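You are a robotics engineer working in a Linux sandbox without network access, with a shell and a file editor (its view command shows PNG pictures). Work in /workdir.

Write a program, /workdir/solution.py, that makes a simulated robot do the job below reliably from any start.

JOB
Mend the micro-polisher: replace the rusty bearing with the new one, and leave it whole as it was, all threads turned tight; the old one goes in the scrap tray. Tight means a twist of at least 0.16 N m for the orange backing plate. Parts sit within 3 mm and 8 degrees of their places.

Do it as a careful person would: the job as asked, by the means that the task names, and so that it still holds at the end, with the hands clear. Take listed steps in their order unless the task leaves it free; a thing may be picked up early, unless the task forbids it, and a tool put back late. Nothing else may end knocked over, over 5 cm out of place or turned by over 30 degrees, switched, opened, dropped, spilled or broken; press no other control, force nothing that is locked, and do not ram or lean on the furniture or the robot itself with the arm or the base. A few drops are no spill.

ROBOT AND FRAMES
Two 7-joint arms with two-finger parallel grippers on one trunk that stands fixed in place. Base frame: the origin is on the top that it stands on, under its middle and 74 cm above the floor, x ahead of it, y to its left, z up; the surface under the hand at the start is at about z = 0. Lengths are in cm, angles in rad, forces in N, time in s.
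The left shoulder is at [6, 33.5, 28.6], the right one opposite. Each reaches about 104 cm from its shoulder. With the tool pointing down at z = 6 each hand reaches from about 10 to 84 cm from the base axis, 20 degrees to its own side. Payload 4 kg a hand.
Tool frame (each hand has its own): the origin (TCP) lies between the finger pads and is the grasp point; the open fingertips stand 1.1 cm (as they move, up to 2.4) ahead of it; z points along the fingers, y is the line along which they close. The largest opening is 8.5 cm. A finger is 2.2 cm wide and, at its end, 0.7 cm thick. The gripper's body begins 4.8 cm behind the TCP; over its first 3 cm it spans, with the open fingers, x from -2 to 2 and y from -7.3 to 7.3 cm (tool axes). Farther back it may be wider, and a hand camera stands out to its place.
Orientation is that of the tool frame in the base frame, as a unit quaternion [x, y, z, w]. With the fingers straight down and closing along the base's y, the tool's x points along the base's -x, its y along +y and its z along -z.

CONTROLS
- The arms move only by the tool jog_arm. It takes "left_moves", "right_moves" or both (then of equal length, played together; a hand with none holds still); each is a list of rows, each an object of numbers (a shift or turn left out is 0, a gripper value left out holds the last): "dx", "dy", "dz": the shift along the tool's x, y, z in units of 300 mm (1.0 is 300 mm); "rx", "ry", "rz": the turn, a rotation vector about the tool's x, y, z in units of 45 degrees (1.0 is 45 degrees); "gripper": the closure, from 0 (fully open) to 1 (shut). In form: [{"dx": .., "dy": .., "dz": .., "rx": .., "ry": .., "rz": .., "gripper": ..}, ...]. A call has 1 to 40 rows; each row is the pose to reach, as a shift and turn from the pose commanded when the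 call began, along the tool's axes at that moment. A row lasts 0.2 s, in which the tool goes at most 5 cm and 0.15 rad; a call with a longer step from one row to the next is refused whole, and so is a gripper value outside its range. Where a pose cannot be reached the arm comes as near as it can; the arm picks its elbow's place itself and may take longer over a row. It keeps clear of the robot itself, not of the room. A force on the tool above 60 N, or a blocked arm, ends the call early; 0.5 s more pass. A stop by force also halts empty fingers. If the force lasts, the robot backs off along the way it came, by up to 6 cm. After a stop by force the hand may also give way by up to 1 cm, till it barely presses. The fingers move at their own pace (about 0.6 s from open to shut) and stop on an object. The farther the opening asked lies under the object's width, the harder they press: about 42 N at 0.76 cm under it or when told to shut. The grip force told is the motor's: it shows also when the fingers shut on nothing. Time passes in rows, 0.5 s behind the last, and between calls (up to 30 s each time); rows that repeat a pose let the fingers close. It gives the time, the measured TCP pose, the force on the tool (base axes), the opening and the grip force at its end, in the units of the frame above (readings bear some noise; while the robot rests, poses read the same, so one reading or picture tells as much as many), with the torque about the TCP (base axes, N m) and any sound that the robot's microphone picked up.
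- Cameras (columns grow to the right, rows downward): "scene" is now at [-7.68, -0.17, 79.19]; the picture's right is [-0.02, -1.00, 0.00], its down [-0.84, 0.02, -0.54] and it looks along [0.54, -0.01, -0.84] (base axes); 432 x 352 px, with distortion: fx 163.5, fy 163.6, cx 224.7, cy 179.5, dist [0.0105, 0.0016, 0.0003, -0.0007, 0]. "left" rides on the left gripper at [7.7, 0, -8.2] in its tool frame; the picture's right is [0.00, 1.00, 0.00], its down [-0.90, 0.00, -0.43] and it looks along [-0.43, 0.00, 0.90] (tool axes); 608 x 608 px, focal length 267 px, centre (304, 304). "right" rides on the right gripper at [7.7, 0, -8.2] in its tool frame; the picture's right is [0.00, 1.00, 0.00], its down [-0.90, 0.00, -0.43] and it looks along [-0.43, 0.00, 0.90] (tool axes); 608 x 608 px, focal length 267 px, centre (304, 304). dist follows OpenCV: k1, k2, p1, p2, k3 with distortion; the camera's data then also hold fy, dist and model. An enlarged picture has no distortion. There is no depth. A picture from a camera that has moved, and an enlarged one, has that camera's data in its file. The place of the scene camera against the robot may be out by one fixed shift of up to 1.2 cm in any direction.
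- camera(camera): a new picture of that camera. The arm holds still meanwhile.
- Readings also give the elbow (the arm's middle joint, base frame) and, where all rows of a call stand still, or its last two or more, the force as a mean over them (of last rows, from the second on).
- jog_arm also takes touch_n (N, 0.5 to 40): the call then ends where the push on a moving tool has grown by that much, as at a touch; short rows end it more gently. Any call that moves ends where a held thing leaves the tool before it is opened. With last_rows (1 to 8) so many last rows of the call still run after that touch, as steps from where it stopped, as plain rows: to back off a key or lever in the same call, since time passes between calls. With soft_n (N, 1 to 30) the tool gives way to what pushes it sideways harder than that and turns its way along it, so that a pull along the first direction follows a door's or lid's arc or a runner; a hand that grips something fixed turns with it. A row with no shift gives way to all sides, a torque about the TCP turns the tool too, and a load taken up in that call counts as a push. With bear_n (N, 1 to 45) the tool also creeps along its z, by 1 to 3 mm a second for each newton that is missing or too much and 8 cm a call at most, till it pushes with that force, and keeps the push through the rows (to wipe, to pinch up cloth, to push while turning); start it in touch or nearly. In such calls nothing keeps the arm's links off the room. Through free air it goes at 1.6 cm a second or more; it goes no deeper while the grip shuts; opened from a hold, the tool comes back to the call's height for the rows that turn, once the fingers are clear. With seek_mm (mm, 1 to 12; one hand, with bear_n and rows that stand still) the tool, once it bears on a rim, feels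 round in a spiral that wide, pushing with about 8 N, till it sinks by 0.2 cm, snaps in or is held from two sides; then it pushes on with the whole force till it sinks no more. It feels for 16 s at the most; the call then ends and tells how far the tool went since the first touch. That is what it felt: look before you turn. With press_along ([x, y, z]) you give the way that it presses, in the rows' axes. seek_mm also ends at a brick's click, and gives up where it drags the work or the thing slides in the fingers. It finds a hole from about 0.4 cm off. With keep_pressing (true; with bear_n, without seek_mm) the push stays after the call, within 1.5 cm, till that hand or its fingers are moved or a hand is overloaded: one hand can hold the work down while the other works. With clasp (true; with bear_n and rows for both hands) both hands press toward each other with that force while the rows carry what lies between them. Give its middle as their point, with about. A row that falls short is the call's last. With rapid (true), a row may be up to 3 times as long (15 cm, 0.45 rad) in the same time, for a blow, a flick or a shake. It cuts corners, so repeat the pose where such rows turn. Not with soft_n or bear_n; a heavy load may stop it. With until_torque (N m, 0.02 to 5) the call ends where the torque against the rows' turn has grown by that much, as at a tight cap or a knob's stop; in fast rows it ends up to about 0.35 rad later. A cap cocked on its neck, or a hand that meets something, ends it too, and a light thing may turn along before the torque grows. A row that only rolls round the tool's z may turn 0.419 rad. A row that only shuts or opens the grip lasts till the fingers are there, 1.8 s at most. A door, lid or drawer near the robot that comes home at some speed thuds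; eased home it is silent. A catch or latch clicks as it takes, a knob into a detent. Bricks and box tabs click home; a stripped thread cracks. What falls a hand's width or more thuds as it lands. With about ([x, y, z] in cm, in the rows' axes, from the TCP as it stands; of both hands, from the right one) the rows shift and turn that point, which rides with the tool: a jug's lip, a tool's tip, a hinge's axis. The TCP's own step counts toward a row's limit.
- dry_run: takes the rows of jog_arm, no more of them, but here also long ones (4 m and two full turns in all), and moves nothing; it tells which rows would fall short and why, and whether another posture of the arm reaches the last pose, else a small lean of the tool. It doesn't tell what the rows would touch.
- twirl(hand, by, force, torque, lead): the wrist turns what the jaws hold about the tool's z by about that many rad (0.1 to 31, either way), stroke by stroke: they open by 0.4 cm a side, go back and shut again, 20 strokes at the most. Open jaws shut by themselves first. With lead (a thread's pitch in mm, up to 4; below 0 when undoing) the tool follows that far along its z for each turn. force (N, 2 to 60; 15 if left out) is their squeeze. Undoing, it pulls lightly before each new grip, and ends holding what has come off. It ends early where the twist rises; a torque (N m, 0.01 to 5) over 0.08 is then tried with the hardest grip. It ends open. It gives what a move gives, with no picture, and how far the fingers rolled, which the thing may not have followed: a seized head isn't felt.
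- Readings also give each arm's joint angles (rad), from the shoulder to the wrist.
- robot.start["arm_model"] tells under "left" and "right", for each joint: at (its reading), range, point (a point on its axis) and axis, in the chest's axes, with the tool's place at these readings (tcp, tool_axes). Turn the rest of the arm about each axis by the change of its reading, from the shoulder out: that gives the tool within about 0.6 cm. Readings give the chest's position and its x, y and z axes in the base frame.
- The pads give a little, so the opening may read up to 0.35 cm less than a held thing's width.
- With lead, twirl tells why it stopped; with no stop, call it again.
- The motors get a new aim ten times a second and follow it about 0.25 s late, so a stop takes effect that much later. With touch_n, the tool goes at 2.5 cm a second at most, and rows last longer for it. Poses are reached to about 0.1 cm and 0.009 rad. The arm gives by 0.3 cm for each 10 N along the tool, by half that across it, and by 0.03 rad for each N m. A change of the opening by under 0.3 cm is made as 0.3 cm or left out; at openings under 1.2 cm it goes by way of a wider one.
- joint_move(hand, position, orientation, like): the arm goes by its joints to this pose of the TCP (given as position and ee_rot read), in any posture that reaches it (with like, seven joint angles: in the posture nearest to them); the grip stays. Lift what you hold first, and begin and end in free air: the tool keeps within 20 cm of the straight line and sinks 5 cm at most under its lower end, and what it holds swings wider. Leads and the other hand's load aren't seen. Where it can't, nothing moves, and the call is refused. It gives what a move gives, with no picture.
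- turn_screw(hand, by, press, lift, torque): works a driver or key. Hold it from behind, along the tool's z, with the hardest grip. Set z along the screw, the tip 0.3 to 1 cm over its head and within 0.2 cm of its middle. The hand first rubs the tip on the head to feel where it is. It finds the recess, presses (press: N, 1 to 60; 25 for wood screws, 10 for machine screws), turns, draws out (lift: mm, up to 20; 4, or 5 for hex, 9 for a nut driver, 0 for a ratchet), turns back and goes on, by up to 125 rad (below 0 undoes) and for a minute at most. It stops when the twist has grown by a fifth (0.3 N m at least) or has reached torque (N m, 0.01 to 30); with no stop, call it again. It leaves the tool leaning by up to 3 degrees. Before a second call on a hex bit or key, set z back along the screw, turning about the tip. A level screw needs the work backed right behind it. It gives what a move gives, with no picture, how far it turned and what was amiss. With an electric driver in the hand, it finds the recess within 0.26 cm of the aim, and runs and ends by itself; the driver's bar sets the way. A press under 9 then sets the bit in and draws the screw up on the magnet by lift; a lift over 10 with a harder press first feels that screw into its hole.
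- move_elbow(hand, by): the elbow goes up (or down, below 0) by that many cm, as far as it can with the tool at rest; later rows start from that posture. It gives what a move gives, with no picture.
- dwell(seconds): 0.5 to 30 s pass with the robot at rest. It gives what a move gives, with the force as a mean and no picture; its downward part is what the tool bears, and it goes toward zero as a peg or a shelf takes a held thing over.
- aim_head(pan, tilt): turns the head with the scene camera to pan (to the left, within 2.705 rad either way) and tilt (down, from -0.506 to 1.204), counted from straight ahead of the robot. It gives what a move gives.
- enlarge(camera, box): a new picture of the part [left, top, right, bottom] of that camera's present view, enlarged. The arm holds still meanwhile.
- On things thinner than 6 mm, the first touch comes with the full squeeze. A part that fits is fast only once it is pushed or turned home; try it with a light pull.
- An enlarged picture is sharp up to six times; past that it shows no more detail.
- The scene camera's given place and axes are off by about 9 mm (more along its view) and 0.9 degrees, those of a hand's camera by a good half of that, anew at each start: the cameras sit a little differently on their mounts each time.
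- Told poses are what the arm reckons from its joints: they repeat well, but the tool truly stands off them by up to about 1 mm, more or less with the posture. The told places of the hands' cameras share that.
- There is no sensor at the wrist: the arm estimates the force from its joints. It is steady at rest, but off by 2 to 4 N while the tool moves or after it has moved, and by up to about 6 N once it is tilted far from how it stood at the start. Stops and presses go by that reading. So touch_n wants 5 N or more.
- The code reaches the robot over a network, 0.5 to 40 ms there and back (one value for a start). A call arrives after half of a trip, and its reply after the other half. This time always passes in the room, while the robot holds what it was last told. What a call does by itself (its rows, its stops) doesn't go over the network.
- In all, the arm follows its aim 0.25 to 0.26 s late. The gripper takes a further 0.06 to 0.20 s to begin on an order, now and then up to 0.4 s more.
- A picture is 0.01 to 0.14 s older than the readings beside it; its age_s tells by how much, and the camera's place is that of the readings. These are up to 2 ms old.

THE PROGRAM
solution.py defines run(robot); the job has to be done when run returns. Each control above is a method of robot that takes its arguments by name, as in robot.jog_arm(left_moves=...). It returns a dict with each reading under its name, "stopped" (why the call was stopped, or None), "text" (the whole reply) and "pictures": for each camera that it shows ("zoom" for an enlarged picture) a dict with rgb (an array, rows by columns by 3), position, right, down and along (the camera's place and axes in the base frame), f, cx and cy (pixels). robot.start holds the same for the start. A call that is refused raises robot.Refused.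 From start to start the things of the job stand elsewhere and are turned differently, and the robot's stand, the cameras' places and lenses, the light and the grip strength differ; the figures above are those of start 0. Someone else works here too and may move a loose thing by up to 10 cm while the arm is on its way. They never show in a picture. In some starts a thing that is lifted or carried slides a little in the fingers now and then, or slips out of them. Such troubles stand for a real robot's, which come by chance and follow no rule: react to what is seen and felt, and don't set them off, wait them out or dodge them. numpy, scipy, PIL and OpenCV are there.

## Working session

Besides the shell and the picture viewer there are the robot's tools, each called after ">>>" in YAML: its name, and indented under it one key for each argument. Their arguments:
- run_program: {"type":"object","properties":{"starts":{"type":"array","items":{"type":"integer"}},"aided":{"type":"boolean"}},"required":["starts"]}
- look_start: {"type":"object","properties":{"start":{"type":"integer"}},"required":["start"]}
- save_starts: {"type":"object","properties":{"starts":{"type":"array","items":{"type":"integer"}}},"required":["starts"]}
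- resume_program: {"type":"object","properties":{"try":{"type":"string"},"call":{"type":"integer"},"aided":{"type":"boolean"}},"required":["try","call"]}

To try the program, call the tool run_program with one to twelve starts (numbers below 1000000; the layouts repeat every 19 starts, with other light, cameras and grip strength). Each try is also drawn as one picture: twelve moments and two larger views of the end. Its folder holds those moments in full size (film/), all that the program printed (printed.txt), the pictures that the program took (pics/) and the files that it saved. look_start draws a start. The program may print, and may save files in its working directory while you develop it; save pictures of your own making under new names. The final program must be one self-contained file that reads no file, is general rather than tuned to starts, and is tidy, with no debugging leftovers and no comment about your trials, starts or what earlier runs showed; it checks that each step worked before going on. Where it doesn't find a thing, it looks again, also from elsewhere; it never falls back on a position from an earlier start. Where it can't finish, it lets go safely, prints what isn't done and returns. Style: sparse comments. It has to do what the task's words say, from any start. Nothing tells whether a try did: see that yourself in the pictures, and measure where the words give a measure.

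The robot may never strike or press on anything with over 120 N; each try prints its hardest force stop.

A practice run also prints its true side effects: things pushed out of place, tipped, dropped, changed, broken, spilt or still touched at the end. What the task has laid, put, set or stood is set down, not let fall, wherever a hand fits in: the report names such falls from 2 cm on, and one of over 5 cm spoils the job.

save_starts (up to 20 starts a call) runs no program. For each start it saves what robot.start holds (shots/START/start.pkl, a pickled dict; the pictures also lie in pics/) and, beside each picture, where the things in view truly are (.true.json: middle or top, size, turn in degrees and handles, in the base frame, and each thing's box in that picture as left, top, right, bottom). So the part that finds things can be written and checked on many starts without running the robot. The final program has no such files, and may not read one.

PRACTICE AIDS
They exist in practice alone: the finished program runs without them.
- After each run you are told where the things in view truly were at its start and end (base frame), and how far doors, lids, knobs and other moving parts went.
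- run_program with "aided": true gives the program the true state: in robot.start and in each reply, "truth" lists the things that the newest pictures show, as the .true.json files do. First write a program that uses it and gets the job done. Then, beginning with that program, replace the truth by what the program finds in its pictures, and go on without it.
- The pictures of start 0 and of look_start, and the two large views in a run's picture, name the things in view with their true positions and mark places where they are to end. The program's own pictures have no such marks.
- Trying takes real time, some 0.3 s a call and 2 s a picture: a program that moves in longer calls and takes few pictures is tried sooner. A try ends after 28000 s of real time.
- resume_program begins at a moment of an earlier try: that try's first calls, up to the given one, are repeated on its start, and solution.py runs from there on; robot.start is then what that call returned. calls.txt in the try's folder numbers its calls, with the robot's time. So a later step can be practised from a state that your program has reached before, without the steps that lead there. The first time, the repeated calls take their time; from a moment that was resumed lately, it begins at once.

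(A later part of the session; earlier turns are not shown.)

```bash
cd /workdir; awk '/=== take off the bearing cover/,0' runs/020_start3/log.txt | cut -c1-170 | head -60
```

```text
# === take off the bearing cover
 242 l 429 n3 -> [33.95 18.36  7.39] h1.99 j7 2.21 el [22 29 67] F[-1.2 -0.1 -0.2] T-0.11 op 2.40/0 
 243 l 430 n5 -> [33.98 18.36  7.36] h1.98 j7 2.21 el [22 29 67] F[-3.8  0.6 15.6] T-0.13 op 2.49/3 
 244 r 432 n4 -> [12.08 10.04 20.05] h0.42 j7 -1.10 el [ 11 -17  67] F[-2.3  1.7  2.4] T0.07 op 4.99/0  | z7.36 F15
 245 r 435 n7 -> [38.28  9.22 19.99] h0.42 j7 -0.56 el [ 23 -15  63] F[-0.2  1.5  0.6] T0.04 op 4.99/0  | z7.36 F15
 246 r 436 n2 -> [38.39  9.14 15.1 ] h0.42 j7 -0.57 el [ 24 -14  62] F[-0.7  3.8  1.7] T0.14 op 4.99/0  | z7.36 F15
# mark spindle [38.34  9.18 11.6 ] yaw 0.0 tilt 0.0 sc 0.57
# inspect 247 bearing cover [38.35  9.16  7.43] yaw -65.8 tilt 0.0 sc 0.46 err [ 0.15  0.06 -0.07] true yaw -66.0 tilt 0
 248 r 439 grip 5.9 -> [38.38  9.13 15.1 ] h0.42 j7 -0.57 el [ 24 -14  62] F[-0.7  3.8  1.6] T0.16 op 5.87/0  | z7.36 F16
 249 r 440 n1 -> [38.37  9.22 15.64] h0.42 j7 -0.57 el [ 24 -14  62] F[-1.9  1.9  1.6] T0.07 op 5.87/0  | z7.36 F15
 250 r 443 n14 touch=7 -> [38.45  9.09 10.91] h0.42 j7 -0.57 el [ 25 -13  60] F[-2.7 -0.8  2.6] T0.23 op 5.87/0 row 12 (right hand): TOUCH by as much as was  | z7.39 F2
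 251 r 444 grip 5.9 -> [38.4   9.09 10.91] h0.42 j7 -0.57 el [ 25 -13  60] F[-2.4 -1.5  1.6] T0.16 op 5.87/0  | z7.39 F1
 252 r 445 n2 -> [38.29  9.26 15.07] h0.42 j7 -0.57 el [ 24 -14  61] F[0.4 1.6 1.5] T0.14 op 5.87/0  | z7.39 F2
 253 r 446 n1 -> [38.36  9.05 15.06] h0.42 j7 -0.57 el [ 24 -14  62] F[-0.8  2.2  1. ] T0.16 op 5.87/0  | z7.39 F2
 254 l 447 n3 -> [33.99 18.37  7.39] h1.99 j7 2.20 el [22 29 67] F[-1.1 -0.5  1.7] T-0.06 op 2.40/0 
 255 l 448 n5 -> [34.01 18.37  7.36] h1.99 j7 2.20 el [22 29 67] F[-3.6  0.8 16.6] T-0.06 op 2.49/2 
 256 r 449 n2 -> [38.33  9.05 20.07] h0.42 j7 -0.56 el [ 23 -15  63] F[-0.8  2.   0.4] T0.10 op 5.87/0  | z7.36 F17
 257 r 450 n2 -> [38.35  9.12 15.08] h0.42 j7 -0.57 el [ 24 -14  62] F[-1.7  2.7  1.6] T0.13 op 5.87/0  | z7.36 F17
# mark spindle [38.35  9.19 11.6 ] yaw 0.0 tilt 0.0 sc 0.54
# inspect 258 bearing cover [38.36  9.17  7.45] yaw -65.8 tilt 0.0 sc 0.45 err [ 0.16  0.07 -0.05] true yaw -66.0 tilt 0
 259 r 452 grip 5.9 -> [38.35  9.14 15.08] h0.42 j7 -0.57 el [ 24 -14  62] F[-1.6  2.8  1.9] T0.12 op 5.87/0  | z7.36 F17
 260 r 454 n1 -> [38.32  9.2  15.59] h0.42 j7 -0.57 el [ 24 -14  62] F[-1.1  2.   0.4] T-0.04 op 5.87/0  | z7.36 F16
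 261 r 457 n14 touch=7 -> [38.47  9.09 10.48] h0.42 j7 -0.58 el [ 25 -13  60] F[-0.6 -0.6  1.4] T0.15 op 5.87/0 row 13 (right hand): TOUCH by as much as was  | z7.39 F3
 262 r 458 grip 5.9 -> [38.44  9.12 10.52] h0.42 j7 -0.57 el [ 25 -13  60] F[ 0.1 -0.7  2.6] T0.10 op 5.87/0  | z7.39 F2
 263 r 459 n2 -> [38.25  9.17 15.07] h0.43 j7 -0.57 el [ 24 -14  62] F[-1.9  1.3  1.1] T0.13 op 5.87/0  | z7.40 F2
 264 l 460 n3 -> [33.99 18.37  7.39] h1.99 j7 2.19 el [22 29 67] F[-0.5 -0.5  2.2] T-0.04 op 2.40/1 
 265 l 461 n5 -> [34.01 18.37  7.36] h1.99 j7 2.19 el [22 29 67] F[-3.   0.8 17.2] T-0.05 op 2.49/2 
 266 r 462 n2 -> [38.33  9.18 20.14] h0.43 j7 -0.56 el [ 23 -15  63] F[-1.8  0.9  2.5] T0.16 op 5.87/0  | z7.36 F18
 267 r 463 n2 -> [38.4   9.23 15.08] h0.43 j7 -0.57 el [ 24 -14  62] F[-2.6  2.8  1. ] T0.12 op 5.87/0  | z7.36 F17
# mark spindle [38.33  9.17 11.6 ] yaw 0.0 tilt 0.0 sc 0.54
# inspect 268 bearing cover [38.34  9.15  7.43] yaw -65.8 tilt 0.0 sc 0.42 err [ 0.14  0.05 -0.07] true yaw -66.0 tilt 0
 269 r 466 grip 5.9 -> [38.37  9.23 15.11] h0.43 j7 -0.57 el [ 24 -14  62] F[-2.8  2.3  0.8] T0.12 op 5.87/0  | z7.36 F17
 270 r 466 n1 -> [38.33  9.15 15.67] h0.43 j7 -0.56 el [ 24 -14  62] F[-1.4  0.2  0.4] T-0.02 op 5.87/0  | z7.36 F17
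 271 r 469 n14 touch=7 -> [38.39  9.13 11.06] h0.42 j7 -0.57 el [ 25 -13  60] F[-1.1  1.8  1.4] T0.21 op 5.87/0 row 11 (right hand): TOUCH by as much as was  | z7.40 F4
 272 r 470 grip 5.9 -> [38.38  9.13 11.05] h0.42 j7 -0.57 el [ 25 -13  60] F[-1.4  0.7  1.7] T0.21 op 5.87/0  | z7.40 F2
 273 r 471 n2 -> [38.29  9.19 15.1 ] h0.42 j7 -0.57 el [ 24 -14  62] F[-1.7  3.5  0.8] T0.10 op 5.87/0  | z7.40 F2
 274 l 472 n3 -> [34.01 18.4   7.4 ] h1.99 j7 2.18 el [22 30 67] F[-0.8 -0.2  2.2] T-0.02 op 2.40/1 
 275 l 474 n5 -> [34.03 18.4   7.37] h1.99 j7 2.17 el [22 30 67] F[-2.9  0.6 16.8] T-0.02 op 2.49/2 
 276 r 474 n2 -> [38.35  9.23 20.06] h0.42 j7 -0.56 el [ 23 -15  63] F[0.3 1.3 2.1] T0.03 op 5.87/0  | z7.36 F17
 277 r 475 n2 -> [38.24  9.2  15.08] h0.42 j7 -0.57 el [ 24 -14  62] F[-0.5  1.1  1.2] T0.13 op 5.87/0  | z7.36 F17
# mark spindle [38.32  9.19 11.6 ] yaw 0.0 tilt 0.0 sc 0.55
# inspect 278 bearing cover [38.33  9.17  7.43] yaw -65.8 tilt 0.0 sc 0.45 err [ 0.13  0.07 -0.07] true yaw -66.0 tilt 0
 279 r 478 grip 5.9 -> [38.27  9.15 15.1 ] h0.42 j7 -0.57 el [ 24 -14  62] F[-1.7  2.1  0.6] T0.19 op 5.87/0  | z7.36 F17
 280 r 479 n1 -> [38.36  9.19 15.62] h0.43 j7 -0.56 el [ 24 -14  62] F[-1.7  2.2  1.6] T0.09 op 5.87/0  | z7.36 F17
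 281 r 482 n14 touch=7 -> [38.39  9.04 10.58] h0.42 j7 -0.57 el [ 25 -13  60] F[-0.1  0.1  1. ] T0.03 op 5.87/0 row 12 (right hand): TOUCH by as much as was  | z7.41 F2
 282 r 483 grip 5.9 -> [38.32  9.13 10.57] h0.42 j7 -0.57 el [ 25 -13  60] F[ 0.3 -1.5  1. ] T0.02 op 5.87/0  | z7.39 F2
 283 r 484 n2 -> [38.2   9.3  15.15] h0.42 j7 -0.57 el [ 24 -14  62] F[-2.2  1.1  1. ] T0.07 op 5.87/0  | z7.39 F2
 284 r 484 n1 -> [38.31  9.07 14.99] h0.42 j7 -0.56 el [ 24 -14  62] F[-1.4  2.4  1.3] T0.10 op 5.87/0  | z7.39 F2
 285 l 485 n3 -> [34.06 18.4   7.39] h1.99 j7 2.16 el [22 30 67] F[-0.1 -1.3  1.8] T-0.04 op 2.40/0 
 286 l 487 n5 -> [34.09 18.4   7.36] h1.99 j7 2.16 el [23 30 67] F[-2.4  0.  16.4] T-0.04 op 2.49/2 
 287 r 488 n2 -> [38.36  9.05 20.04] h0.42 j7 -0.55 el [ 23 -16  63] F[-1.   1.1  0.1] T0.09 op 5.87/0  | z7.36 F16
 288 r 489 n2 -> [38.3  9.2 15.1] h0.42 j7 -0.56 el [ 24 -14  62] F[-1.7  2.2  2.1] T0.09 op 5.87/0  | z7.36 F17
# mark spindle [38.34  9.19 11.6 ] yaw 0.0 tilt 0.0 sc 0.56
# inspect 289 bearing cover [38.35  9.17  7.44] yaw -65.8 tilt 0.0 sc 0.44 err [ 0.15  0.07 -0.06] true yaw -66.0 tilt 0
 290 r 491 grip 5.9 -> [38.31  9.18 15.08] h0.42 j7 -0.56 el [ 24 -14  62] F[-1.7  2.1  2. ] T0.09 op 5.87/0  | z7.36 F16
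 291 r 492 n1 -> [38.38  9.25 15.57] h0.42 j7 -0.56 el [ 24 -14  62] F[-1.6  1.1 -1.2] T0.13 op 5.87/0  | z7.36 F16
 292 r 495 n14 touch=7 -> [38.34  9.12 10.67] h0.42 j7 -0.56 el [ 25 -13  60] F[-1.8  0.4  1. ] T0.08 op 5.87/0 row 12 (right hand): TOUCH by as much as was  | z7.39 F2
 293 r 496 grip 5.9 -> [38.36  9.17 10.66] h0.42 j7 -0.56 el [ 25 -13  60] F[-1.8 -0.8  0.7] T0.10 op 5.87/0  | z7.39 F1
 294 r 497 n2 -> [38.38  9.25 15.14] h0.42 j7 -0.56 el [ 24 -14  62] F[0.9 2.9 2. ] T-0.03 op 5.87/0  | z7.39 F1
# TROUBLE Traceback (most recent call last):
```

```bash
cd /workdir; grep '^#' runs/020_start1/log.txt | grep -v '^# cal \|plan' | cut -c1-150 | sed 's/ yaw 0.0 tilt 0.0//; s/true yaw/ty/' | grep -v '^# mark'
```

```text
# === hold the polisher down
# survey (([49.85, -7.8 ]), (-0.3081853071795866), np.float32(0.79027194)) (([67.15,  7.5 ]), 0.0, np.float32(0.88545096)) (([65.6, -6.7]), 0.0, np.fl
# calibrated right [ 0.06 -0.32 -0.33] [ 0.13 -0.24 -0.39] [49.88 -7.24] [ 0.2   0.27 -0.39 -0.06  0.63  0.01 -0.21 -0.51 -0.23  0.2   0.14 -0.79 -0.8
# inspect 41 foam pad [49.84 -7.29 15.21] yaw -17.7 tilt 0.0 sc 0.52 err [ 0.04 -0.09  0.01] ty -16.0 tilt 0
# === take off the foam pad
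# inspect 48 foam pad [49.84 -7.3  15.2 ] yaw -17.7 tilt 0.0 sc 0.54 err [ 0.04 -0.1   0.  ] ty -16.0 tilt 0
# === take off the backing plate
# inspect 70 backing plate [49.88 -7.28 13.2 ] yaw -17.7 tilt 0.0 sc 0.69 err [-0.02 -0.08 -0.  ] ty -16.0 tilt 0
# === take off the spacer
# inspect 137 spacer [50.03 -7.36 10.51] yaw -17.7 tilt 0.0 sc 0.62 err [ 0.03 -0.06  0.01] ty -16.0 tilt 0
# === take off the counterweight
# inspect 158 counterweight [49.97 -7.41  9.52] yaw -17.1 tilt 0.0 sc 0.54 err [ 0.08 -0.05 -0.03] ty -16.0 tilt 0
# === take off the dust seal
# inspect 181 dust seal [50.01 -7.47  8.38] yaw -17.1 tilt 0.0 sc 0.55 err [ 0.01 -0.07 -0.07] ty -16.0 tilt 0
# === take off the bearing cover
# inspect 206 bearing cover [50.01 -7.48  7.45] yaw -17.1 tilt 0.0 sc 0.51 err [ 0.01 -0.08 -0.05] ty -16.0 tilt 0
# === take off the rusty bearing
# inspect 231 rusty bearing [50.05 -7.57  6.98] yaw -17.1 tilt 0.0 sc 0.59 err [ 0.05 -0.07 -0.02] ty -17.0 tilt 0
# inspect 246 rusty bearing [50.12 -7.69  7.06] yaw -17.1 tilt 0.0 sc 0.51 err [ 0.12 -0.09 -0.04] ty -16.0 tilt 3
# inspect 261 rusty bearing [50.09 -7.92  7.16] yaw -17.1 tilt 0.0 sc 0.48 err [ 0.09 -0.12 -0.04] ty -15.0 tilt 5
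# inspect 275 rusty bearing [50.19 -8.12  7.44] yaw -17.1 tilt 0.0 sc 0.41 err [ 0.09 -0.12  0.04] ty -11.0 tilt 5
# inspect 288 rusty bearing [50.14 -8.17  7.8 ] yaw -17.1 tilt 0.0 sc 0.52 err [ 0.04 -0.07  0.1 ] ty -3.0 tilt 2
# === fit the new bearing
# sight 312 new bearing [65.48 -6.22  1.8 ] sc 0.68 err [-0.02 -0.02 -0.  ] ty 0.0 tilt 0
# held 320 new bearing [50.36 -8.07 18.61] yaw -17.1 tilt 0.0 sc 0.57 err [ 0.06 -0.07  0.11] ty -2.0 tilt 0
# offset [-0.08 -0.01 -0.1 ] true [-0.02 -0.08  0.01]
# rests at 10.367
# pressed to 5.367
# inspect 329 new bearing [50.04 -8.26  7.15] yaw -17.1 tilt 0.0 sc 0.55 err [ 0.04 -0.06 -0.15] ty -2.0 tilt 2
# touches 7.240
# pressed 6.930
# inspect 338 new bearing [50.07 -8.29  6.89] yaw -17.1 tilt 0.0 sc 0.59 err [-0.03 -0.09 -0.11] ty -2.0 tilt 0
# === fit the bearing cover
# sight 343 bearing cover [ 57.1  -27.98   1.4 ] sc 0.73 err [ 0.   -0.08  0.  ] ty -16.0 tilt 0
# held 350 bearing cover [50.21 -8.34 19.01] yaw -17.1 tilt -0.8 sc 0.63 err [ 0.01 -0.04  0.01] ty -19.0 tilt 0
# offset [-0.06  0.03 -0.05] true [-0.05 -0.01 -0.03]
# rests at 6.007
# pressed to 5.997
# inspect 358 bearing cover [50.14 -8.33  7.48] yaw -17.1 tilt 0.0 sc 0.47 err [ 0.04 -0.03 -0.02] ty 32.0 tilt 0
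# === fit the dust seal
# sight 363 dust seal [ 48.1  -27.95   0.9 ] sc 0.76 err [-0.   -0.05 -0.05] ty -16.0 tilt 0
# held 371 dust seal [50.28 -8.43 18.45] yaw -17.1 tilt -2.6 sc 0.62 err [ 0.08 -0.03  0.  ] ty -18.0 tilt 0
# offset [-0.08  0.02 -0.05] true [ 0.   -0.01 -0.05]
# rests at 11.313
# sought [50.08 -8.33 10.71] time: 631.5
# pressed to 7.293
# inspect 379 dust seal [50.08 -8.33  8.35] yaw -17.1 tilt 0.0 sc 0.56 err [-0.02 -0.13 -0.1 ] ty -19.0 tilt 0
# touches 8.370
# pressed 8.340
# inspect 388 dust seal [50.08 -8.32  8.32] yaw -17.1 tilt 0.0 sc 0.55 err [-0.02 -0.12 -0.13] ty -19.0 tilt 0
# === fit the counterweight
# sight 393 counterweight [ 40.76 -20.65   1.1 ] yaw -16.7 tilt 0.0 sc 0.71 err [ 0.07 -0.1  -0.05] ty -16.0 tilt 0
# held 401 counterweight [50.05 -8.12 18.4 ] yaw -17.1 tilt 0.8 sc 0.67 err [-0.04  0.03 -0.15] ty -16.0 tilt 0
# offset [ 0.03 -0.15  0.17] true [-0.52  0.03  0.02]
# rests at 8.390
# pressed to 8.380
# inspect 410 counterweight [50.09 -8.31  9.46] yaw -17.1 tilt 0.0 sc 0.55 err [ 0.   -0.06 -0.09] ty -16.0 tilt 0
# === fit the spacer
# sight 415 spacer [ 59.98 -20.03   1.  ] sc 0.59 err [ 0.08 -0.03  0.  ] ty -16.0 tilt 0
# held 422 spacer [49.78 -8.6  17.61] yaw -17.1 tilt -9.0 sc 0.43 err [-0.32 -0.4  -0.79] ty -19.0 tilt 0
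# offset [0.28 0.34 0.75] true [-0.04 -0.06 -0.04]
# rests at 9.476
# pressed to 9.466
# inspect 431 spacer [50.08 -8.3  10.57] yaw -17.1 tilt 0.0 sc 0.65 err [0.08 0.   0.07] ty -19.0 tilt 0
# === fit the backing plate
# sight 436 backing plate [ 51.11 -19.     2.6 ] sc 0.70 err [-0.09  0.    0.  ] ty 8.0 tilt 0
# held 444 backing plate [50.18 -8.39 19.35] yaw -17.1 tilt 0.0 sc 0.65 err [ 0.08 -0.09  0.05] ty 145.0 tilt 0
# offset [-0.04  0.1  -0.06] true [ 0.04  0.01 -0.  ]
# rests at 11.028
# inspect 511 backing plate [50.18 -8.42 13.19] yaw -17.1 tilt 0.0 sc 0.67 err [-0.02 -0.02 -0.01] ty 144.0 tilt 0
# === fit the foam pad
# sight 516 foam pad [51.12  4.05  2.  ] sc 0.66 err [ 0.02 -0.05  0.  ] ty -16.0 tilt 0
# held 524 foam pad [49.7  -7.94 18.98] yaw -17.1 tilt 21.9 sc 0.28 err [-0.4   0.36 -0.52] ty -18.0 tilt 0
# offset [ 0.3  -0.38  0.82] true [-0.1  -0.02  0.3 ]
# rests at 13.567
# pressed to 13.137
# inspect 531 foam pad [50.2  -8.43 15.19] yaw -17.1 tilt 0.0 sc 0.54 err [ 0.   -0.03 -0.01] ty -16.0 tilt 0
# touches 15.166
# pressed 15.076
# inspect 539 foam pad [50.21 -8.44 15.17] yaw -17.1 tilt 0.0 sc 0.53 err [ 0.01 -0.04 -0.03] ty -16.0 tilt 0
# === leave the rusty bearing in the scrap tray, hands clear
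# calibrated left [-0.39 -0.24  0.87] [ 0.44 -0.    0.07] [50.19 -8.43] [ 0.18  0.52 -0.12 -0.2  -0.35 -0.03  0.09 -0.1   0.12 -0.25 -0.97 -0.6   2.16
# sight 566 rusty bearing [ 31.07 -21.     1.4 ] sc 0.62 err [-0.03 -0.1   0.  ] ty -3.0 tilt 0
# scrap [66.85  7.75] 0.940 (([66.9,  7.6,  1.2]), 3.0, 0)
# sight 579 rusty bearing [66.85  7.69  1.8 ] sc 0.58 err [-0.05 -0.11  0.  ] ty -3.0 tilt 0
```

```bash
cd /workdir; ls runs/020_start3; grep -n '^ *250\b' runs/020_start3/calls.txt | cut -c1-900; grep -n '^ *244\b' runs/020_start0/calls.txt | cut -c1-900; grep -c TOUCH runs/020_*/log.txt
```

```text
calls.txt
film
film.png
log.txt
pics
printed.txt
seen.pkl
solution.py
250:250 442.8 s jog_arm
244:244 439.4 s jog_arm
runs/020_start0/log.txt:19
runs/020_start1/log.txt:18
runs/020_start11/log.txt:18
runs/020_start3/log.txt:12
```

```bash
cd /workdir; awk '/=== take off the rusty/,/=== fit the new/' runs/020_start1/log.txt | cut -c1-150 | sed 's/el \[[^]]*\] //; s/ j7 [-0-9.]*//' | grep -v mark
```

```text
# === take off the rusty bearing
 222 l 399 n3 -> [42.04 -4.99  7.51] h2.86 F[ 0.  -0.4 -0.5] T-0.18 op 2.41/0 
 223 l 402 n5 -> [42.1  -5.01  7.17] h2.86 F[-1.4  3.3 12.5] T-0.12 op 3.39/4 
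 224 l 404 n5 -> [42.07 -4.99  7.31] h2.86 F[-5.3  7.8 33.1] T-0.15 op 2.77/19 
 225 l 405 n5 -> [42.07 -4.99  7.31] h2.86 F[-6.2  7.5 38.4] T-0.15 op 2.77/19 
 226 l 406 n5 -> [42.06 -4.99  7.31] h2.87 F[-3.7  5.1 39. ] T-0.11 op 2.77/20 
 227 l 408 n5 -> [42.05 -4.99  7.31] h2.87 F[-1.7  4.2 40.4] T-0.13 op 2.77/19 
 228 r 409 n4 -> [ 57.   -27.91  20.04] h0.74 F[ 0.9  0.  -2.1] T-0.03 op 5.88/0  | z7.31 F39
 229 r 411 n6 -> [50.01 -7.46 19.9 ] h0.74 F[-0.1 -1.2 -0.5] T-0.07 op 5.88/0  | z7.31 F40
 230 r 412 n2 -> [50.02 -7.55 15.08] h0.74 F[ 0.1 -1.8 -0.3] T-0.06 op 5.88/0  | z7.31 F40
# inspect 231 rusty bearing [50.05 -7.57  6.98] yaw -17.1 tilt 0.0 sc 0.59 err [ 0.05 -0.07 -0.02] true yaw -17.0 tilt 0
 232 r 414 grip 4.6 -> [50.02 -7.54 15.12] h0.74 F[ 0.3 -1.1  0.7] T-0.03 op 4.59/0  | z7.31 F40
 233 r 415 n1 -> [50.1  -7.56 16.16] h0.74 F[ 1.3 -0.7 -1.9] T-0.05 op 4.59/0  | z7.31 F40
 234 r 419 n15 touch=7 -> [50.04 -7.59  8.63] h0.74 F[-0.2 -1.1 -1.7] T-0.03 op 4.59/0  | z7.31 F41
 235 r 419 n1 -> [50.04 -7.61  8.56] h0.74 F[ 1.1 -0.9 -1.6] T-0.04 op 4.59/0  | z7.31 F40
 236 r 420 grip 0.0 -> [49.97 -7.54  8.57] h0.74 F[-0.4  0.3 -0.9] T0.04 op 3.00/34  | z7.31 F40
 237 r 422 n6 -> [49.94 -7.62  8.65] h0.74 F[  3.3   3.6 -20.6] T0.05 op 3.00/34  | z7.31 F41
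 238 r 424 n6 -> [50.17 -7.45 10.42] h0.74 F[  4.2   4.1 -12.2] T-0.16 op 1.01/34  | z7.32 F40
 239 r 426 grip 4.6 -> [50.18 -7.45 10.46] h0.74 F[ 0.2 -1.6 -0.8] T-0.13 op 4.65/0  | z7.32 F40
 240 r 427 n2 -> [50.08 -7.57 15.57] h0.74 F[ 0.4 -0.1 -1.1] T-0.32 op 4.65/0  | z7.32 F40
 241 r 429 n1 -> [50.19 -7.46 15.21] h0.74 F[ 0.2 -0.4 -2. ] T-0.11 op 4.65/0  | z7.32 F40
 242 l 430 n3 -> [42.07 -5.04  7.32] h2.87 F[-1.3  4.4 40.1] T-0.29 op 2.72/18 
 243 r 432 n2 -> [50.18 -7.43 19.9 ] h0.74 F[ 1.1 -1.4 -1.4] T-0.15 op 4.65/0  | z7.32 F40
 244 r 432 n1 -> [50.05 -7.55 19.94] h0.74 F[ 0.  -1.3 -0.4] T-0.11 op 4.65/0  | z7.32 F40
 245 r 434 n2 -> [50.   -7.53 15.23] h0.74 F[ 0.5 -2.2 -1.7] T-0.14 op 4.65/0  | z7.32 F40
# inspect 246 rusty bearing [50.12 -7.69  7.06] yaw -17.1 tilt 0.0 sc 0.51 err [ 0.12 -0.09 -0.04] true yaw -16.0 tilt 3
 247 r 436 grip 4.6 -> [50.   -7.54 15.21] h0.74 F[ 0.6 -2.2 -1.6] T-0.15 op 4.65/0  | z7.32 F40
 248 r 438 n1 -> [50.06 -7.71 16.09] h0.74 F[ 1.1 -1.2 -2.6] T-0.09 op 4.65/0  | z7.32 F40
 249 r 442 n15 touch=7 -> [50.1  -7.69  8.62] h0.74 F[ 0.3 -1.2 -1.2] T-0.04 op 4.65/0  | z7.32 F40
 250 r 442 n1 -> [50.1  -7.69  8.57] h0.74 F[ 1.  -1.6 -1. ] T-0.07 op 4.65/0  | z7.32 F40
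 251 r 443 grip 0.0 -> [50.02 -7.62  8.5 ] h0.74 F[ 0.   1.4 -1.4] T-0.24 op 3.05/34  | z7.32 F40
 252 r 445 n6 -> [50.03 -7.66  8.62] h0.74 F[  5.5   3.4 -20.2] T-0.12 op 3.00/35  | z7.32 F40
 253 r 447 n6 -> [50.   -7.87 10.26] h0.74 F[  4.    1.3 -25.8] T-0.10 op 1.01/34  | z7.36 F41
 254 r 449 grip 4.6 -> [50.   -7.88 10.28] h0.74 F[-0.5 -1.9 -1. ] T-0.12 op 4.65/0  | z7.36 F40
 255 r 450 n2 -> [50.04 -7.67 15.82] h0.75 F[-0.8 -0.7 -2.5] T-0.06 op 4.65/0  | z7.36 F40
 256 r 451 n1 -> [50.06 -7.92 15.07] h0.73 F[ 0.5 -0.1 -0.3] T-0.20 op 4.65/0  | z7.36 F40
 257 l 452 n3 -> [42.08 -5.21  7.36] h2.87 F[-0.8  2.4 40.5] T-0.44 op 2.69/20 
 258 r 453 n2 -> [49.96 -7.92 19.98] h0.73 F[ 1.2 -0.4 -1.5] T-0.10 op 4.65/0  | z7.36 F41
 259 r 453 n1 -> [50.12 -7.64 19.98] h0.73 F[ 0.3 -1.2 -0.7] T-0.10 op 4.65/0  | z7.36 F40
 260 r 454 n2 -> [50.11 -7.64 15.12] h0.73 F[ 0.3 -0.8 -0.7] T0.07 op 4.65/0  | z7.36 F41
# inspect 261 rusty bearing [50.09 -7.92  7.16] yaw -17.1 tilt 0.0 sc 0.48 err [ 0.09 -0.12 -0.04] true yaw -15.0 tilt 5
 262 r 457 grip 4.6 -> [50.1  -7.64 15.11] h0.73 F[ 0.4 -0.7 -1.2] T0.09 op 4.65/0  | z7.36 F40
 263 r 457 n1 -> [50.06 -7.9  16.04] h0.73 F[ 0.8 -1.3 -1.5] T-0.05 op 4.65/0  | z7.36 F40
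 264 r 461 n15 touch=7 -> [50.08 -7.9   8.62] h0.73 F[ 0.7 -1.3 -0.4] T-0.03 op 4.65/0  | z7.36 F40
 265 r 462 n1 -> [50.09 -7.89  8.57] h0.73 F[ 1.2 -2.1  0.1] T-0.03 op 4.65/0  | z7.36 F40
 266 r 463 grip 0.0 -> [50.   -7.86  8.56] h0.74 F[ 0.7  0.6 -0.5] T0.00 op 3.05/34  | z7.36 F40
 267 r 465 n6 -> [49.99 -7.88  8.72] h0.74 F[  4.5   2.5 -20.5] T0.05 op 3.00/33  | z7.36 F41
 268 r 467 n6 -> [49.99 -8.09 10.6 ] h0.74 F[  3.2  -1.2 -21.5] T0.15 op 1.01/34  | z7.36 F40
 269 r 468 grip 4.6 -> [50.04 -7.88 10.94] h0.74 F[ 0.5  0.6 -1.6] T0.08 op 4.65/0  | z7.36 F40
 270 r 469 n2 -> [50.08 -7.69 15.51] h0.74 F[ 0.1 -0.1 -1.9] T0.00 op 4.65/0  | z7.36 F40
 271 r 470 n1 -> [50.05 -7.88 14.99] h0.74 F[ 0.9 -1.8 -0.8] T-0.05 op 4.65/0  | z7.36 F40
 272 l 471 n3 -> [42.15 -5.28  7.36] h2.87 F[ 0.3  0.7 40.1] T-0.39 op 2.63/17 
 273 r 472 n2 -> [49.98 -7.9  20.05] h0.74 F[-0.6 -1.5 -2. ] T-0.31 op 4.65/0  | z7.36 F40
 274 r 472 n2 -> [50.1  -7.84 15.1 ] h0.74 F[ 0.3 -1.3  0.1] T-0.16 op 4.65/0  | z7.36 F40
# inspect 275 rusty bearing [50.19 -8.12  7.44] yaw -17.1 tilt 0.0 sc 0.41 err [ 0.09 -0.12  0.04] true yaw -11.0 tilt 5
 276 r 475 grip 4.6 -> [50.09 -7.86 15.11] h0.74 F[ 0.8 -1.7 -0.7] T-0.13 op 4.65/0  | z7.36 F40
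 277 r 476 n1 -> [50.17 -8.13 16.05] h0.74 F[ 1.5 -0.9 -2.5] T-0.12 op 4.65/0  | z7.36 F40
 278 r 479 n15 touch=7 -> [50.08 -8.08  8.63] h0.74 F[ 0.9 -1.7 -1.8] T-0.16 op 4.65/0  | z7.36 F40
 279 r 480 n1 -> [50.1  -8.07  8.55] h0.74 F[ 0.5 -0.4 -2.1] T-0.14 op 4.65/0  | z7.36 F40
 280 r 481 grip 0.0 -> [50.06 -8.05  8.55] h0.74 F[-0.5  0.9 -2.1] T-0.23 op 3.05/33  | z7.36 F40
 281 r 483 n6 -> [50.02 -8.06  8.77] h0.74 F[  4.1   3.9 -19.2] T-0.26 op 2.97/34  | z7.36 F40
 282 r 485 n6 -> [49.95 -8.2  10.94] h0.74 F[ -1.4  -2.6 -17.2] T-0.15 op 1.01/34  | z7.37 F39
 283 r 487 grip 4.6 -> [49.95 -8.2  10.98] h0.74 F[ 0.8 -1.5 -0.1] T-0.28 op 4.65/0  | z7.37 F39
 284 r 488 n2 -> [50.09 -8.11 15.15] h0.74 F[ 1.5  0.  -1.6] T-0.27 op 4.65/0  | z7.37 F38
 285 l 489 n3 -> [42.18 -5.33  7.37] h2.87 F[ 1.8  1.3 38.9] T-0.36 op 2.60/20 
 286 r 490 n2 -> [50.06 -8.13 20.01] h0.74 F[-0.4 -1.8 -2. ] T-0.12 op 4.65/0  | z7.37 F38
 287 r 490 n2 -> [50.12 -8.03 15.09] h0.74 F[ 1.5 -0.4 -2. ] T-0.07 op 4.65/0  | z7.37 F39
# inspect 288 rusty bearing [50.14 -8.17  7.8 ] yaw -17.1 tilt 0.0 sc 0.52 err [ 0.04 -0.07  0.1 ] true yaw -3.0 tilt 2
 289 r 493 grip 4.6 -> [50.12 -8.04 15.14] h0.74 F[ 1.6 -0.3 -1.9] T-0.08 op 4.65/0  | z7.37 F39
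 290 r 494 n1 -> [50.11 -8.2  16.1 ] h0.75 F[ 0.  -0.8  0. ] T-0.14 op 4.65/0  | z7.37 F38
 291 r 497 n15 touch=7 -> [50.18 -8.08  8.94] h0.75 F[ 1.  -1.3 -0.3] T-0.07 op 4.65/0  | z7.37 F39
 292 r 498 n1 -> [50.17 -8.07  8.9 ] h0.75 F[ 1.4 -0.3 -0.7] T-0.12 op 4.65/0  | z7.37 F39
 293 r 499 grip 0.0 -> [50.14 -8.07  8.89] h0.75 F[-2.1 -0.4 -1.8] T0.02 op 2.91/34  | z7.37 F39
 294 r 501 n6 -> [50.14 -8.07  9.02] h0.75 F[  3.2   1.8 -22.9] T-0.07 op 2.88/34  | z7.37 F39
 295 r 502 n6 -> [50.07 -8.17 11.09] h0.75 F[ -2.9  -1.1 -20.7] T-0.12 op 2.88/34  | z7.37 F39
 296 r 504 n6 -> [50.08 -8.15 12.27] h0.75 F[  1.3  -2.4 -21.1] T0.03 op 2.88/34  | z7.37 F39
 297 r 506 n6 -> [50.22 -8.01 14.57] h0.75 F[-2.8 -2.  -3.6] T-0.04 op 2.88/34  | z7.37 F39
 298 r 508 n6 -> [50.22 -8.08 15.48] h0.75 F[ 0.4 -1.6 -1.8] T-0.14 op 2.88/34  | z7.37 F39
 299 r 509 n6 -> [50.17 -8.09 16.71] h0.75 F[ 0.2 -1.  -2.2] T0.03 op 2.88/34  | z7.37 F39
 300 r 510 n1 -> [50.17 -8.06 20.06] h0.75 F[ 0.7 -1.6 -2.3] T-0.21 op 2.88/34  | z7.37 F39
 301 r 512 n6 -> [ 30.88 -20.97  20.02] h0.74 F[ 0.8 -1.8 -1.6] T-0.01 op 2.88/34  | z7.37 F39
 302 r 513 n4 -> [ 30.91 -20.98   6.97] h0.74 F[-0.2 -0.4 -1.2] T-0.11 op 2.88/34  | z7.37 F39
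 303 r 515 n6 touch=7 -> [ 31.05 -20.95   3.95] h0.74 F[ 0.9 -1.4 -1.3] T-0.15 op 2.88/34  | z7.37 F39
 304 r 516 n10 touch=5 -> [ 31.08 -20.97   3.86] h0.74 F[ 0.6 -0.8 -1.9] T-0.14 op 2.88/34 row 6 (right hand): TOUCH by as mu
 305 r 518 grip 4.6 -> [ 31.09 -20.96   3.87] h0.74 F[ 0.7  0.  -0.6] T-0.12 op 4.59/0  | z7.47 F2
 306 r 519 n1 -> [ 31.01 -20.96   6.43] h0.74 F[ 0.5 -0.9 -3. ] T-0.04 op 4.59/0  | z7.47 F2
 307 r 520 n1 -> [ 31.09 -20.94   6.96] h0.74 F[ 0.1 -1.2 -1.9] T0.06 op 4.59/0  | z7.47 F2
# === fit the new bearing
```

```bash
cd /workdir; awk '/=== fit the backing/,/=== fit the foam/' runs/020_start0/log.txt | cut -c1-170 | sed 's/el \[[^]]*\] //; s/ j7 [-0-9.]*//' | grep -v 'mark\|grip [0-9]\.[0-9] .*/0 \|n16 ->' | cut -c1-140
```

```text
# === fit the backing plate
 389 l 667 n2 -> [45.03  8.09 20.02] h-0.58 F[0.3 1.  1.5] T-0.13 op 7.17/0  | z7.58 F1
 390 l 669 n7 -> [31.99 11.95 20.  ] h0.26 F[0.8 2.1 1.1] T-0.07 op 7.17/0  | z7.58 F2
 391 l 670 n3 -> [31.9  12.09  8.6 ] h0.26 F[-0.5  2.   2.5] T0.03 op 7.17/0  | z7.59 F1
# sight 392 backing plate [31.88 12.02  2.6 ] yaw 0.0 tilt 0.0 sc 0.68 err [-0.02  0.02  0.  ] true yaw 55.0 tilt 0
 393 l 671 n11 touch=7 -> [31.97 12.05  8.15] h0.26 F[-0.5  1.9  1.2] T-0.20 op 7.17/0 row 3 (left hand): TOUCH by as much as was as | z7.58
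 395 l 673 n1 -> [32.   12.03  8.59] h0.26 F[0.5 1.4 1.4] T-0.18 op 6.75/0  | z7.58 F1
 397 l 675 n3 -> [32.   11.91 20.04] h0.26 F[1.4 2.4 0. ] T-0.35 op 7.17/0  | z7.57 F1
 398 l 677 n3 -> [31.85 12.01  8.6 ] h0.26 F[ 0.7  3.3 -0.7] T0.00 op 7.17/0  | z7.60 F1
# sight 399 backing plate [31.86 12.    2.6 ] yaw 0.0 tilt 0.0 sc 0.67 err [-0.04 -0.    0.  ] true yaw 55.0 tilt 0
 400 l 679 n11 touch=7 -> [31.92 11.99  7.45] h0.26 F[-0.9  1.4  0. ] T-0.40 op 7.17/0 row 5 (left hand): TOUCH by as much as was as | z7.59
 402 l 681 n1 -> [31.88 12.01  8.55] h0.26 F[-0.2  0.5  1.1] T-0.24 op 6.75/0  | z7.59 F-0
 404 l 683 n3 -> [31.88 11.86 19.96] h0.26 F[-0.3  0.3 -1.1] T-0.12 op 7.17/0  | z7.58 F-0
 405 l 684 n3 -> [31.8  12.14  8.55] h0.26 F[0.5 2.5 0.1] T0.02 op 7.17/0  | z7.59 F-0
# sight 406 backing plate [31.83 12.06  2.6 ] yaw 0.0 tilt 0.0 sc 0.71 err [-0.07  0.06  0.  ] true yaw 55.0 tilt 0
 407 l 687 n11 touch=7 -> [31.82 12.08  3.39] h0.26 F[-0.2  2.1  1.7] T-0.04 op 7.17/0  | z7.59 F-0
 408 l 688 n1 -> [31.82 12.06  3.27] h0.26 F[-1.2  0.6  0.1] T0.01 op 7.17/0  | z7.59 F-0
 409 l 689 grip 0.0 -> [31.82 12.07  3.29] h0.26 F[-1.3  0.6  0.5] T0.03 op 5.21/42  | z7.59 F-0
 410 l 691 n5 -> [31.84 12.07  6.21] h0.26 F[-1.3  1.8  0.9] T-0.25 op 5.21/42  | z7.59 F-0
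 411 l 693 n4 -> [31.85 12.   19.98] h0.26 F[-0.3  1.1  0.2] T-0.30 op 5.21/42  | z7.59 F-0
 412 l 694 n4 -> [45.21  8.01 19.91] h0.53 F[-1.9  1.6  0.2] T-0.18 op 5.21/42  | z7.60 F-1
# held 413 backing plate [45.25  8.04 19.28] yaw 41.8 tilt 0.0 sc 0.65 err [0.05 0.04 0.08] true yaw 70.0 tilt 1
# offset [-0.04 -0.03 -0.06] true [0.01 0.01 0.03]
 414 l 695 n1 -> [45.05  8.06 15.99] h0.53 F[0.9 2.9 0.6] T-0.08 op 5.21/41  | z7.59 F-0
 415 l 696 n1 -> [45.12  8.05 16.1 ] h0.53 F[0.  2.4 0.3] T-0.17 op 5.21/42  | z7.58 F-0
 416 l 699 n13 touch=5 -> [45.03  8.04 14.36] h0.53 F[-0.9  2.   2.2] T-0.05 op 5.21/42 row 11 (left hand): TOUCH by as much as was a | z7.6
# rests at 11.078
 417 r 700 n3 -> [38.97  2.33  7.6 ] h-2.44 F[-0.4 -1.4 -0.2] T0.27 op 2.24/0 
 418 r 701 n5 -> [38.95  2.43  7.48] h-2.45 F[-4.2 -5.1 17.4] T0.35 op 2.31/3 
 419 r 703 n5 -> [38.96  2.42  7.44] h-2.45 F[-5.4 -6.4 33. ] T0.36 op 2.42/5 
 420 r 704 n5 -> [38.96  2.42  7.43] h-2.45 F[-5.1 -6.8 36.9] T0.35 op 2.42/5 
 421 r 706 n5 -> [38.96  2.41  7.42] h-2.45 F[-3.6 -5.1 40.1] T0.33 op 2.45/7 
 422 r 707 n5 -> [38.96  2.39  7.42] h-2.45 F[-3.7 -3.8 41.5] T0.32 op 2.48/7 
 423 l 711 n15 until=0.45 bear_=6 -> [45.07  8.1  14.28] h-1.67 F[-1.7  5.5  5.6] T-0.10 op 5.21/42  | z7.42 F42
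 426 l 717 n1 -> [45.1   7.97 14.12] h0.53 F[-0.6  1.4  0.9] T-0.26 op 6.40/0  | z7.42 F41
 427 l 719 grip 0.0 -> [45.04  8.07 14.19] h0.53 F[-1.7  5.4  2.9] T-0.20 op 5.14/41  | z7.41 F42
 428 l 723 n15 until=0.45 bear_=6 -> [45.08  8.12 14.14] h-1.67 F[-1.8  4.1  6.9] T-0.09 op 5.14/41  | z7.41 F41
 431 l 729 n1 -> [45.15  7.94 14.11] h0.53 F[-1.6  1.5  1.4] T-0.18 op 6.40/0  | z7.41 F41
 432 l 730 grip 0.0 -> [45.05  8.08 14.15] h0.53 F[-3.4  2.9  4.2] T-0.16 op 5.14/42  | z7.41 F41
 433 l 734 n15 until=0.45 bear_=6 -> [45.08  8.11 14.1 ] h-1.67 F[-4.   5.4  6.7] T-0.18 op 5.14/42  | z7.41 F41
 436 l 740 n1 -> [45.09  8.03 14.14] h0.53 F[-0.6  0.4 -0.7] T-0.19 op 6.47/0  | z7.41 F41
 437 l 742 grip 0.0 -> [45.    8.04 14.19] h0.53 F[0.8 1.2 2.1] T-0.21 op 5.11/42  | z7.41 F41
 438 l 745 n15 until=0.45 -> [45.1   8.17 14.11] h-1.68 F[2.1 6.2 2.1] T-0.38 op 5.11/41  | z7.41 F41
 441 l 752 grip 0.0 -> [45.01  8.03 14.18] h0.53 F[0.  2.2 1.8] T0.07 op 5.08/42  | z7.41 F41
 442 l 756 n15 until=0.45 -> [45.09  8.18 14.13] h-1.67 F[1.  6.1 3.2] T-0.06 op 5.08/42  | z7.41 F42
 445 l 762 n1 -> [45.04  8.   14.09] h0.53 F[0.4 2.4 2. ] T-0.13 op 6.44/0  | z7.41 F41
 446 l 764 grip 0.0 -> [45.03  8.06 14.16] h0.52 F[1.4 1.3 3.9] T-0.18 op 5.08/41  | z7.41 F41
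 447 l 768 n15 until=0.45 -> [45.11  8.17 14.11] h-1.68 F[-0.7  3.9  1.4] T-0.28 op 5.08/42  | z7.41 F41
 450 l 774 n1 -> [45.06  8.02 14.1 ] h0.53 F[-1.4 -0.1  1. ] T-0.22 op 6.44/0  | z7.41 F41
 451 l 775 grip 0.0 -> [45.05  8.03 14.15] h0.53 F[-1.   0.6  2.8] T-0.28 op 5.11/41  | z7.41 F41
 452 l 780 n15 until=0.45 -> [45.14  8.15 14.13] h-1.67 F[-0.4  4.   3.1] T-0.02 op 5.11/42  | z7.43 F41
 455 l 787 grip 0.0 -> [45.09  8.08 14.18] h0.53 F[-1.4  1.3  2.1] T-0.08 op 5.14/42  | z7.43 F41
 456 l 790 n15 until=0.45 -> [45.12  8.11 14.13] h-1.68 F[-0.6  3.9  5.2] T-0.03 op 5.14/42  | z7.43 F41
 459 l 798 grip 0.0 -> [45.03  8.06 14.18] h0.53 F[-1.3  1.5  0.5] T-0.12 op 5.14/41  | z7.43 F41
 460 l 801 n15 until=0.45 -> [45.16  8.21 14.1 ] h-1.67 F[0.  5.2 0.6] T-0.03 op 5.14/42  | z7.43 F41
 463 l 807 n1 -> [45.04  8.03 14.08] h0.53 F[-1.2  1.6  0.9] T-0.05 op 6.40/0  | z7.43 F41
 464 l 808 grip 0.0 -> [45.01  8.   14.15] h0.52 F[-1.9  0.9  1.3] T-0.08 op 5.21/41  | z7.43 F41
 465 l 813 n22 until=0.45 -> [45.15  8.24 14.09] h-1.67 F[1.2 4.4 2.2] T-0.05 op 5.21/42  | z7.43 F41
 468 l 819 n1 -> [45.14  8.01 14.11] h0.53 F[-0.7 -0.6  0.8] T-0.18 op 6.40/0  | z7.43 F41
 469 l 820 grip 0.0 -> [45.1   8.06 14.14] h0.53 F[-0.8  2.1 -0.3] T-0.21 op 5.21/41  | z7.43 F41
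 470 l 827 n22 until=0.45 -> [45.16  8.14 14.08] h-1.67 F[1.5 5.4 0. ] T-0.15 op 5.21/42  | z7.43 F41
 473 l 834 grip 0.0 -> [45.04  8.   14.23] h0.53 F[-4.2  1.8  3.3] T-0.03 op 5.21/42  | z7.43 F41
 474 l 836 n22 until=0.45 -> [45.14  8.08 14.21] h-0.44 F[0.  0.9 0.8] T-0.30 op 5.14/41 row 11 (left hand): the torque grew by the am | z7.
 475 r 838 n3 -> [39.03  2.38  7.49] h-2.46 F[-2.8 -3.   3.1] T0.26 op 2.27/0 
 476 r 839 n5 -> [39.05  2.39  7.43] h-2.46 F[-7.2 -8.  23.4] T0.17 op 2.34/4 
 477 r 841 n5 -> [39.04  2.37  7.41] h-2.46 F[-5.8 -7.8 34.3] T0.23 op 2.42/4 
 478 r 842 n5 -> [39.04  2.36  7.4 ] h-2.46 F[-4.9 -7.1 37.6] T0.28 op 2.45/6 
 479 r 844 n5 -> [39.03  2.35  7.4 ] h-2.46 F[-3.2 -4.7 38.1] T0.25 op 2.45/6 
 480 l 844 n1 -> [45.13  8.1  14.21] h-0.44 F[ 2.2 -0.4  0.7] T0.01 op 5.14/41  | z7.39 F38
 481 l 845 n1 -> [45.13  8.1  14.21] h-0.46 F[1.8 1.5 0.9] T0.05 op 5.14/40  | z7.39 F38
 482 l 846 n1 -> [45.13  8.1  14.21] h-0.46 F[1.4 1.1 0.7] T0.54 op 5.14/40  | z7.39 F38
 483 l 846 n1 -> [45.08  8.12 14.2 ] h-0.48 F[0.9 0.1 0.7] T0.49 op 5.14/40  | z7.39 F38
 484 l 847 n1 -> [45.08  8.13 14.2 ] h-0.52 F[ 1.6 -0.5  0.8] T0.41 op 5.11/40  | z7.39 F38
 485 l 848 n1 -> [45.09  8.13 14.21] h-0.53 F[ 0.6 -0.4  0.8] T0.42 op 5.11/39  | z7.39 F38
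 486 l 849 n1 -> [45.09  8.13 14.21] h-0.55 F[-0.2  0.3  0.2] T0.59 op 5.08/38  | z7.39 F38
 487 l 849 n1 -> [45.09  8.14 14.22] h-0.56 F[-0.1  0.   0.9] T0.73 op 5.08/39  | z7.39 F38
 489 l 851 n1 -> [44.99  8.01 16.69] h-0.59 F[ 0.1 -0.5  0.9] T-0.17 op 6.75/0  | z7.39 F38
# inspect 490 backing plate [45.13  8.05 13.07] yaw 41.8 tilt 0.0 sc 0.71 err [-0.07 -0.05 -0.13] true yaw 70.0 tilt 0
# === fit the foam pad
```

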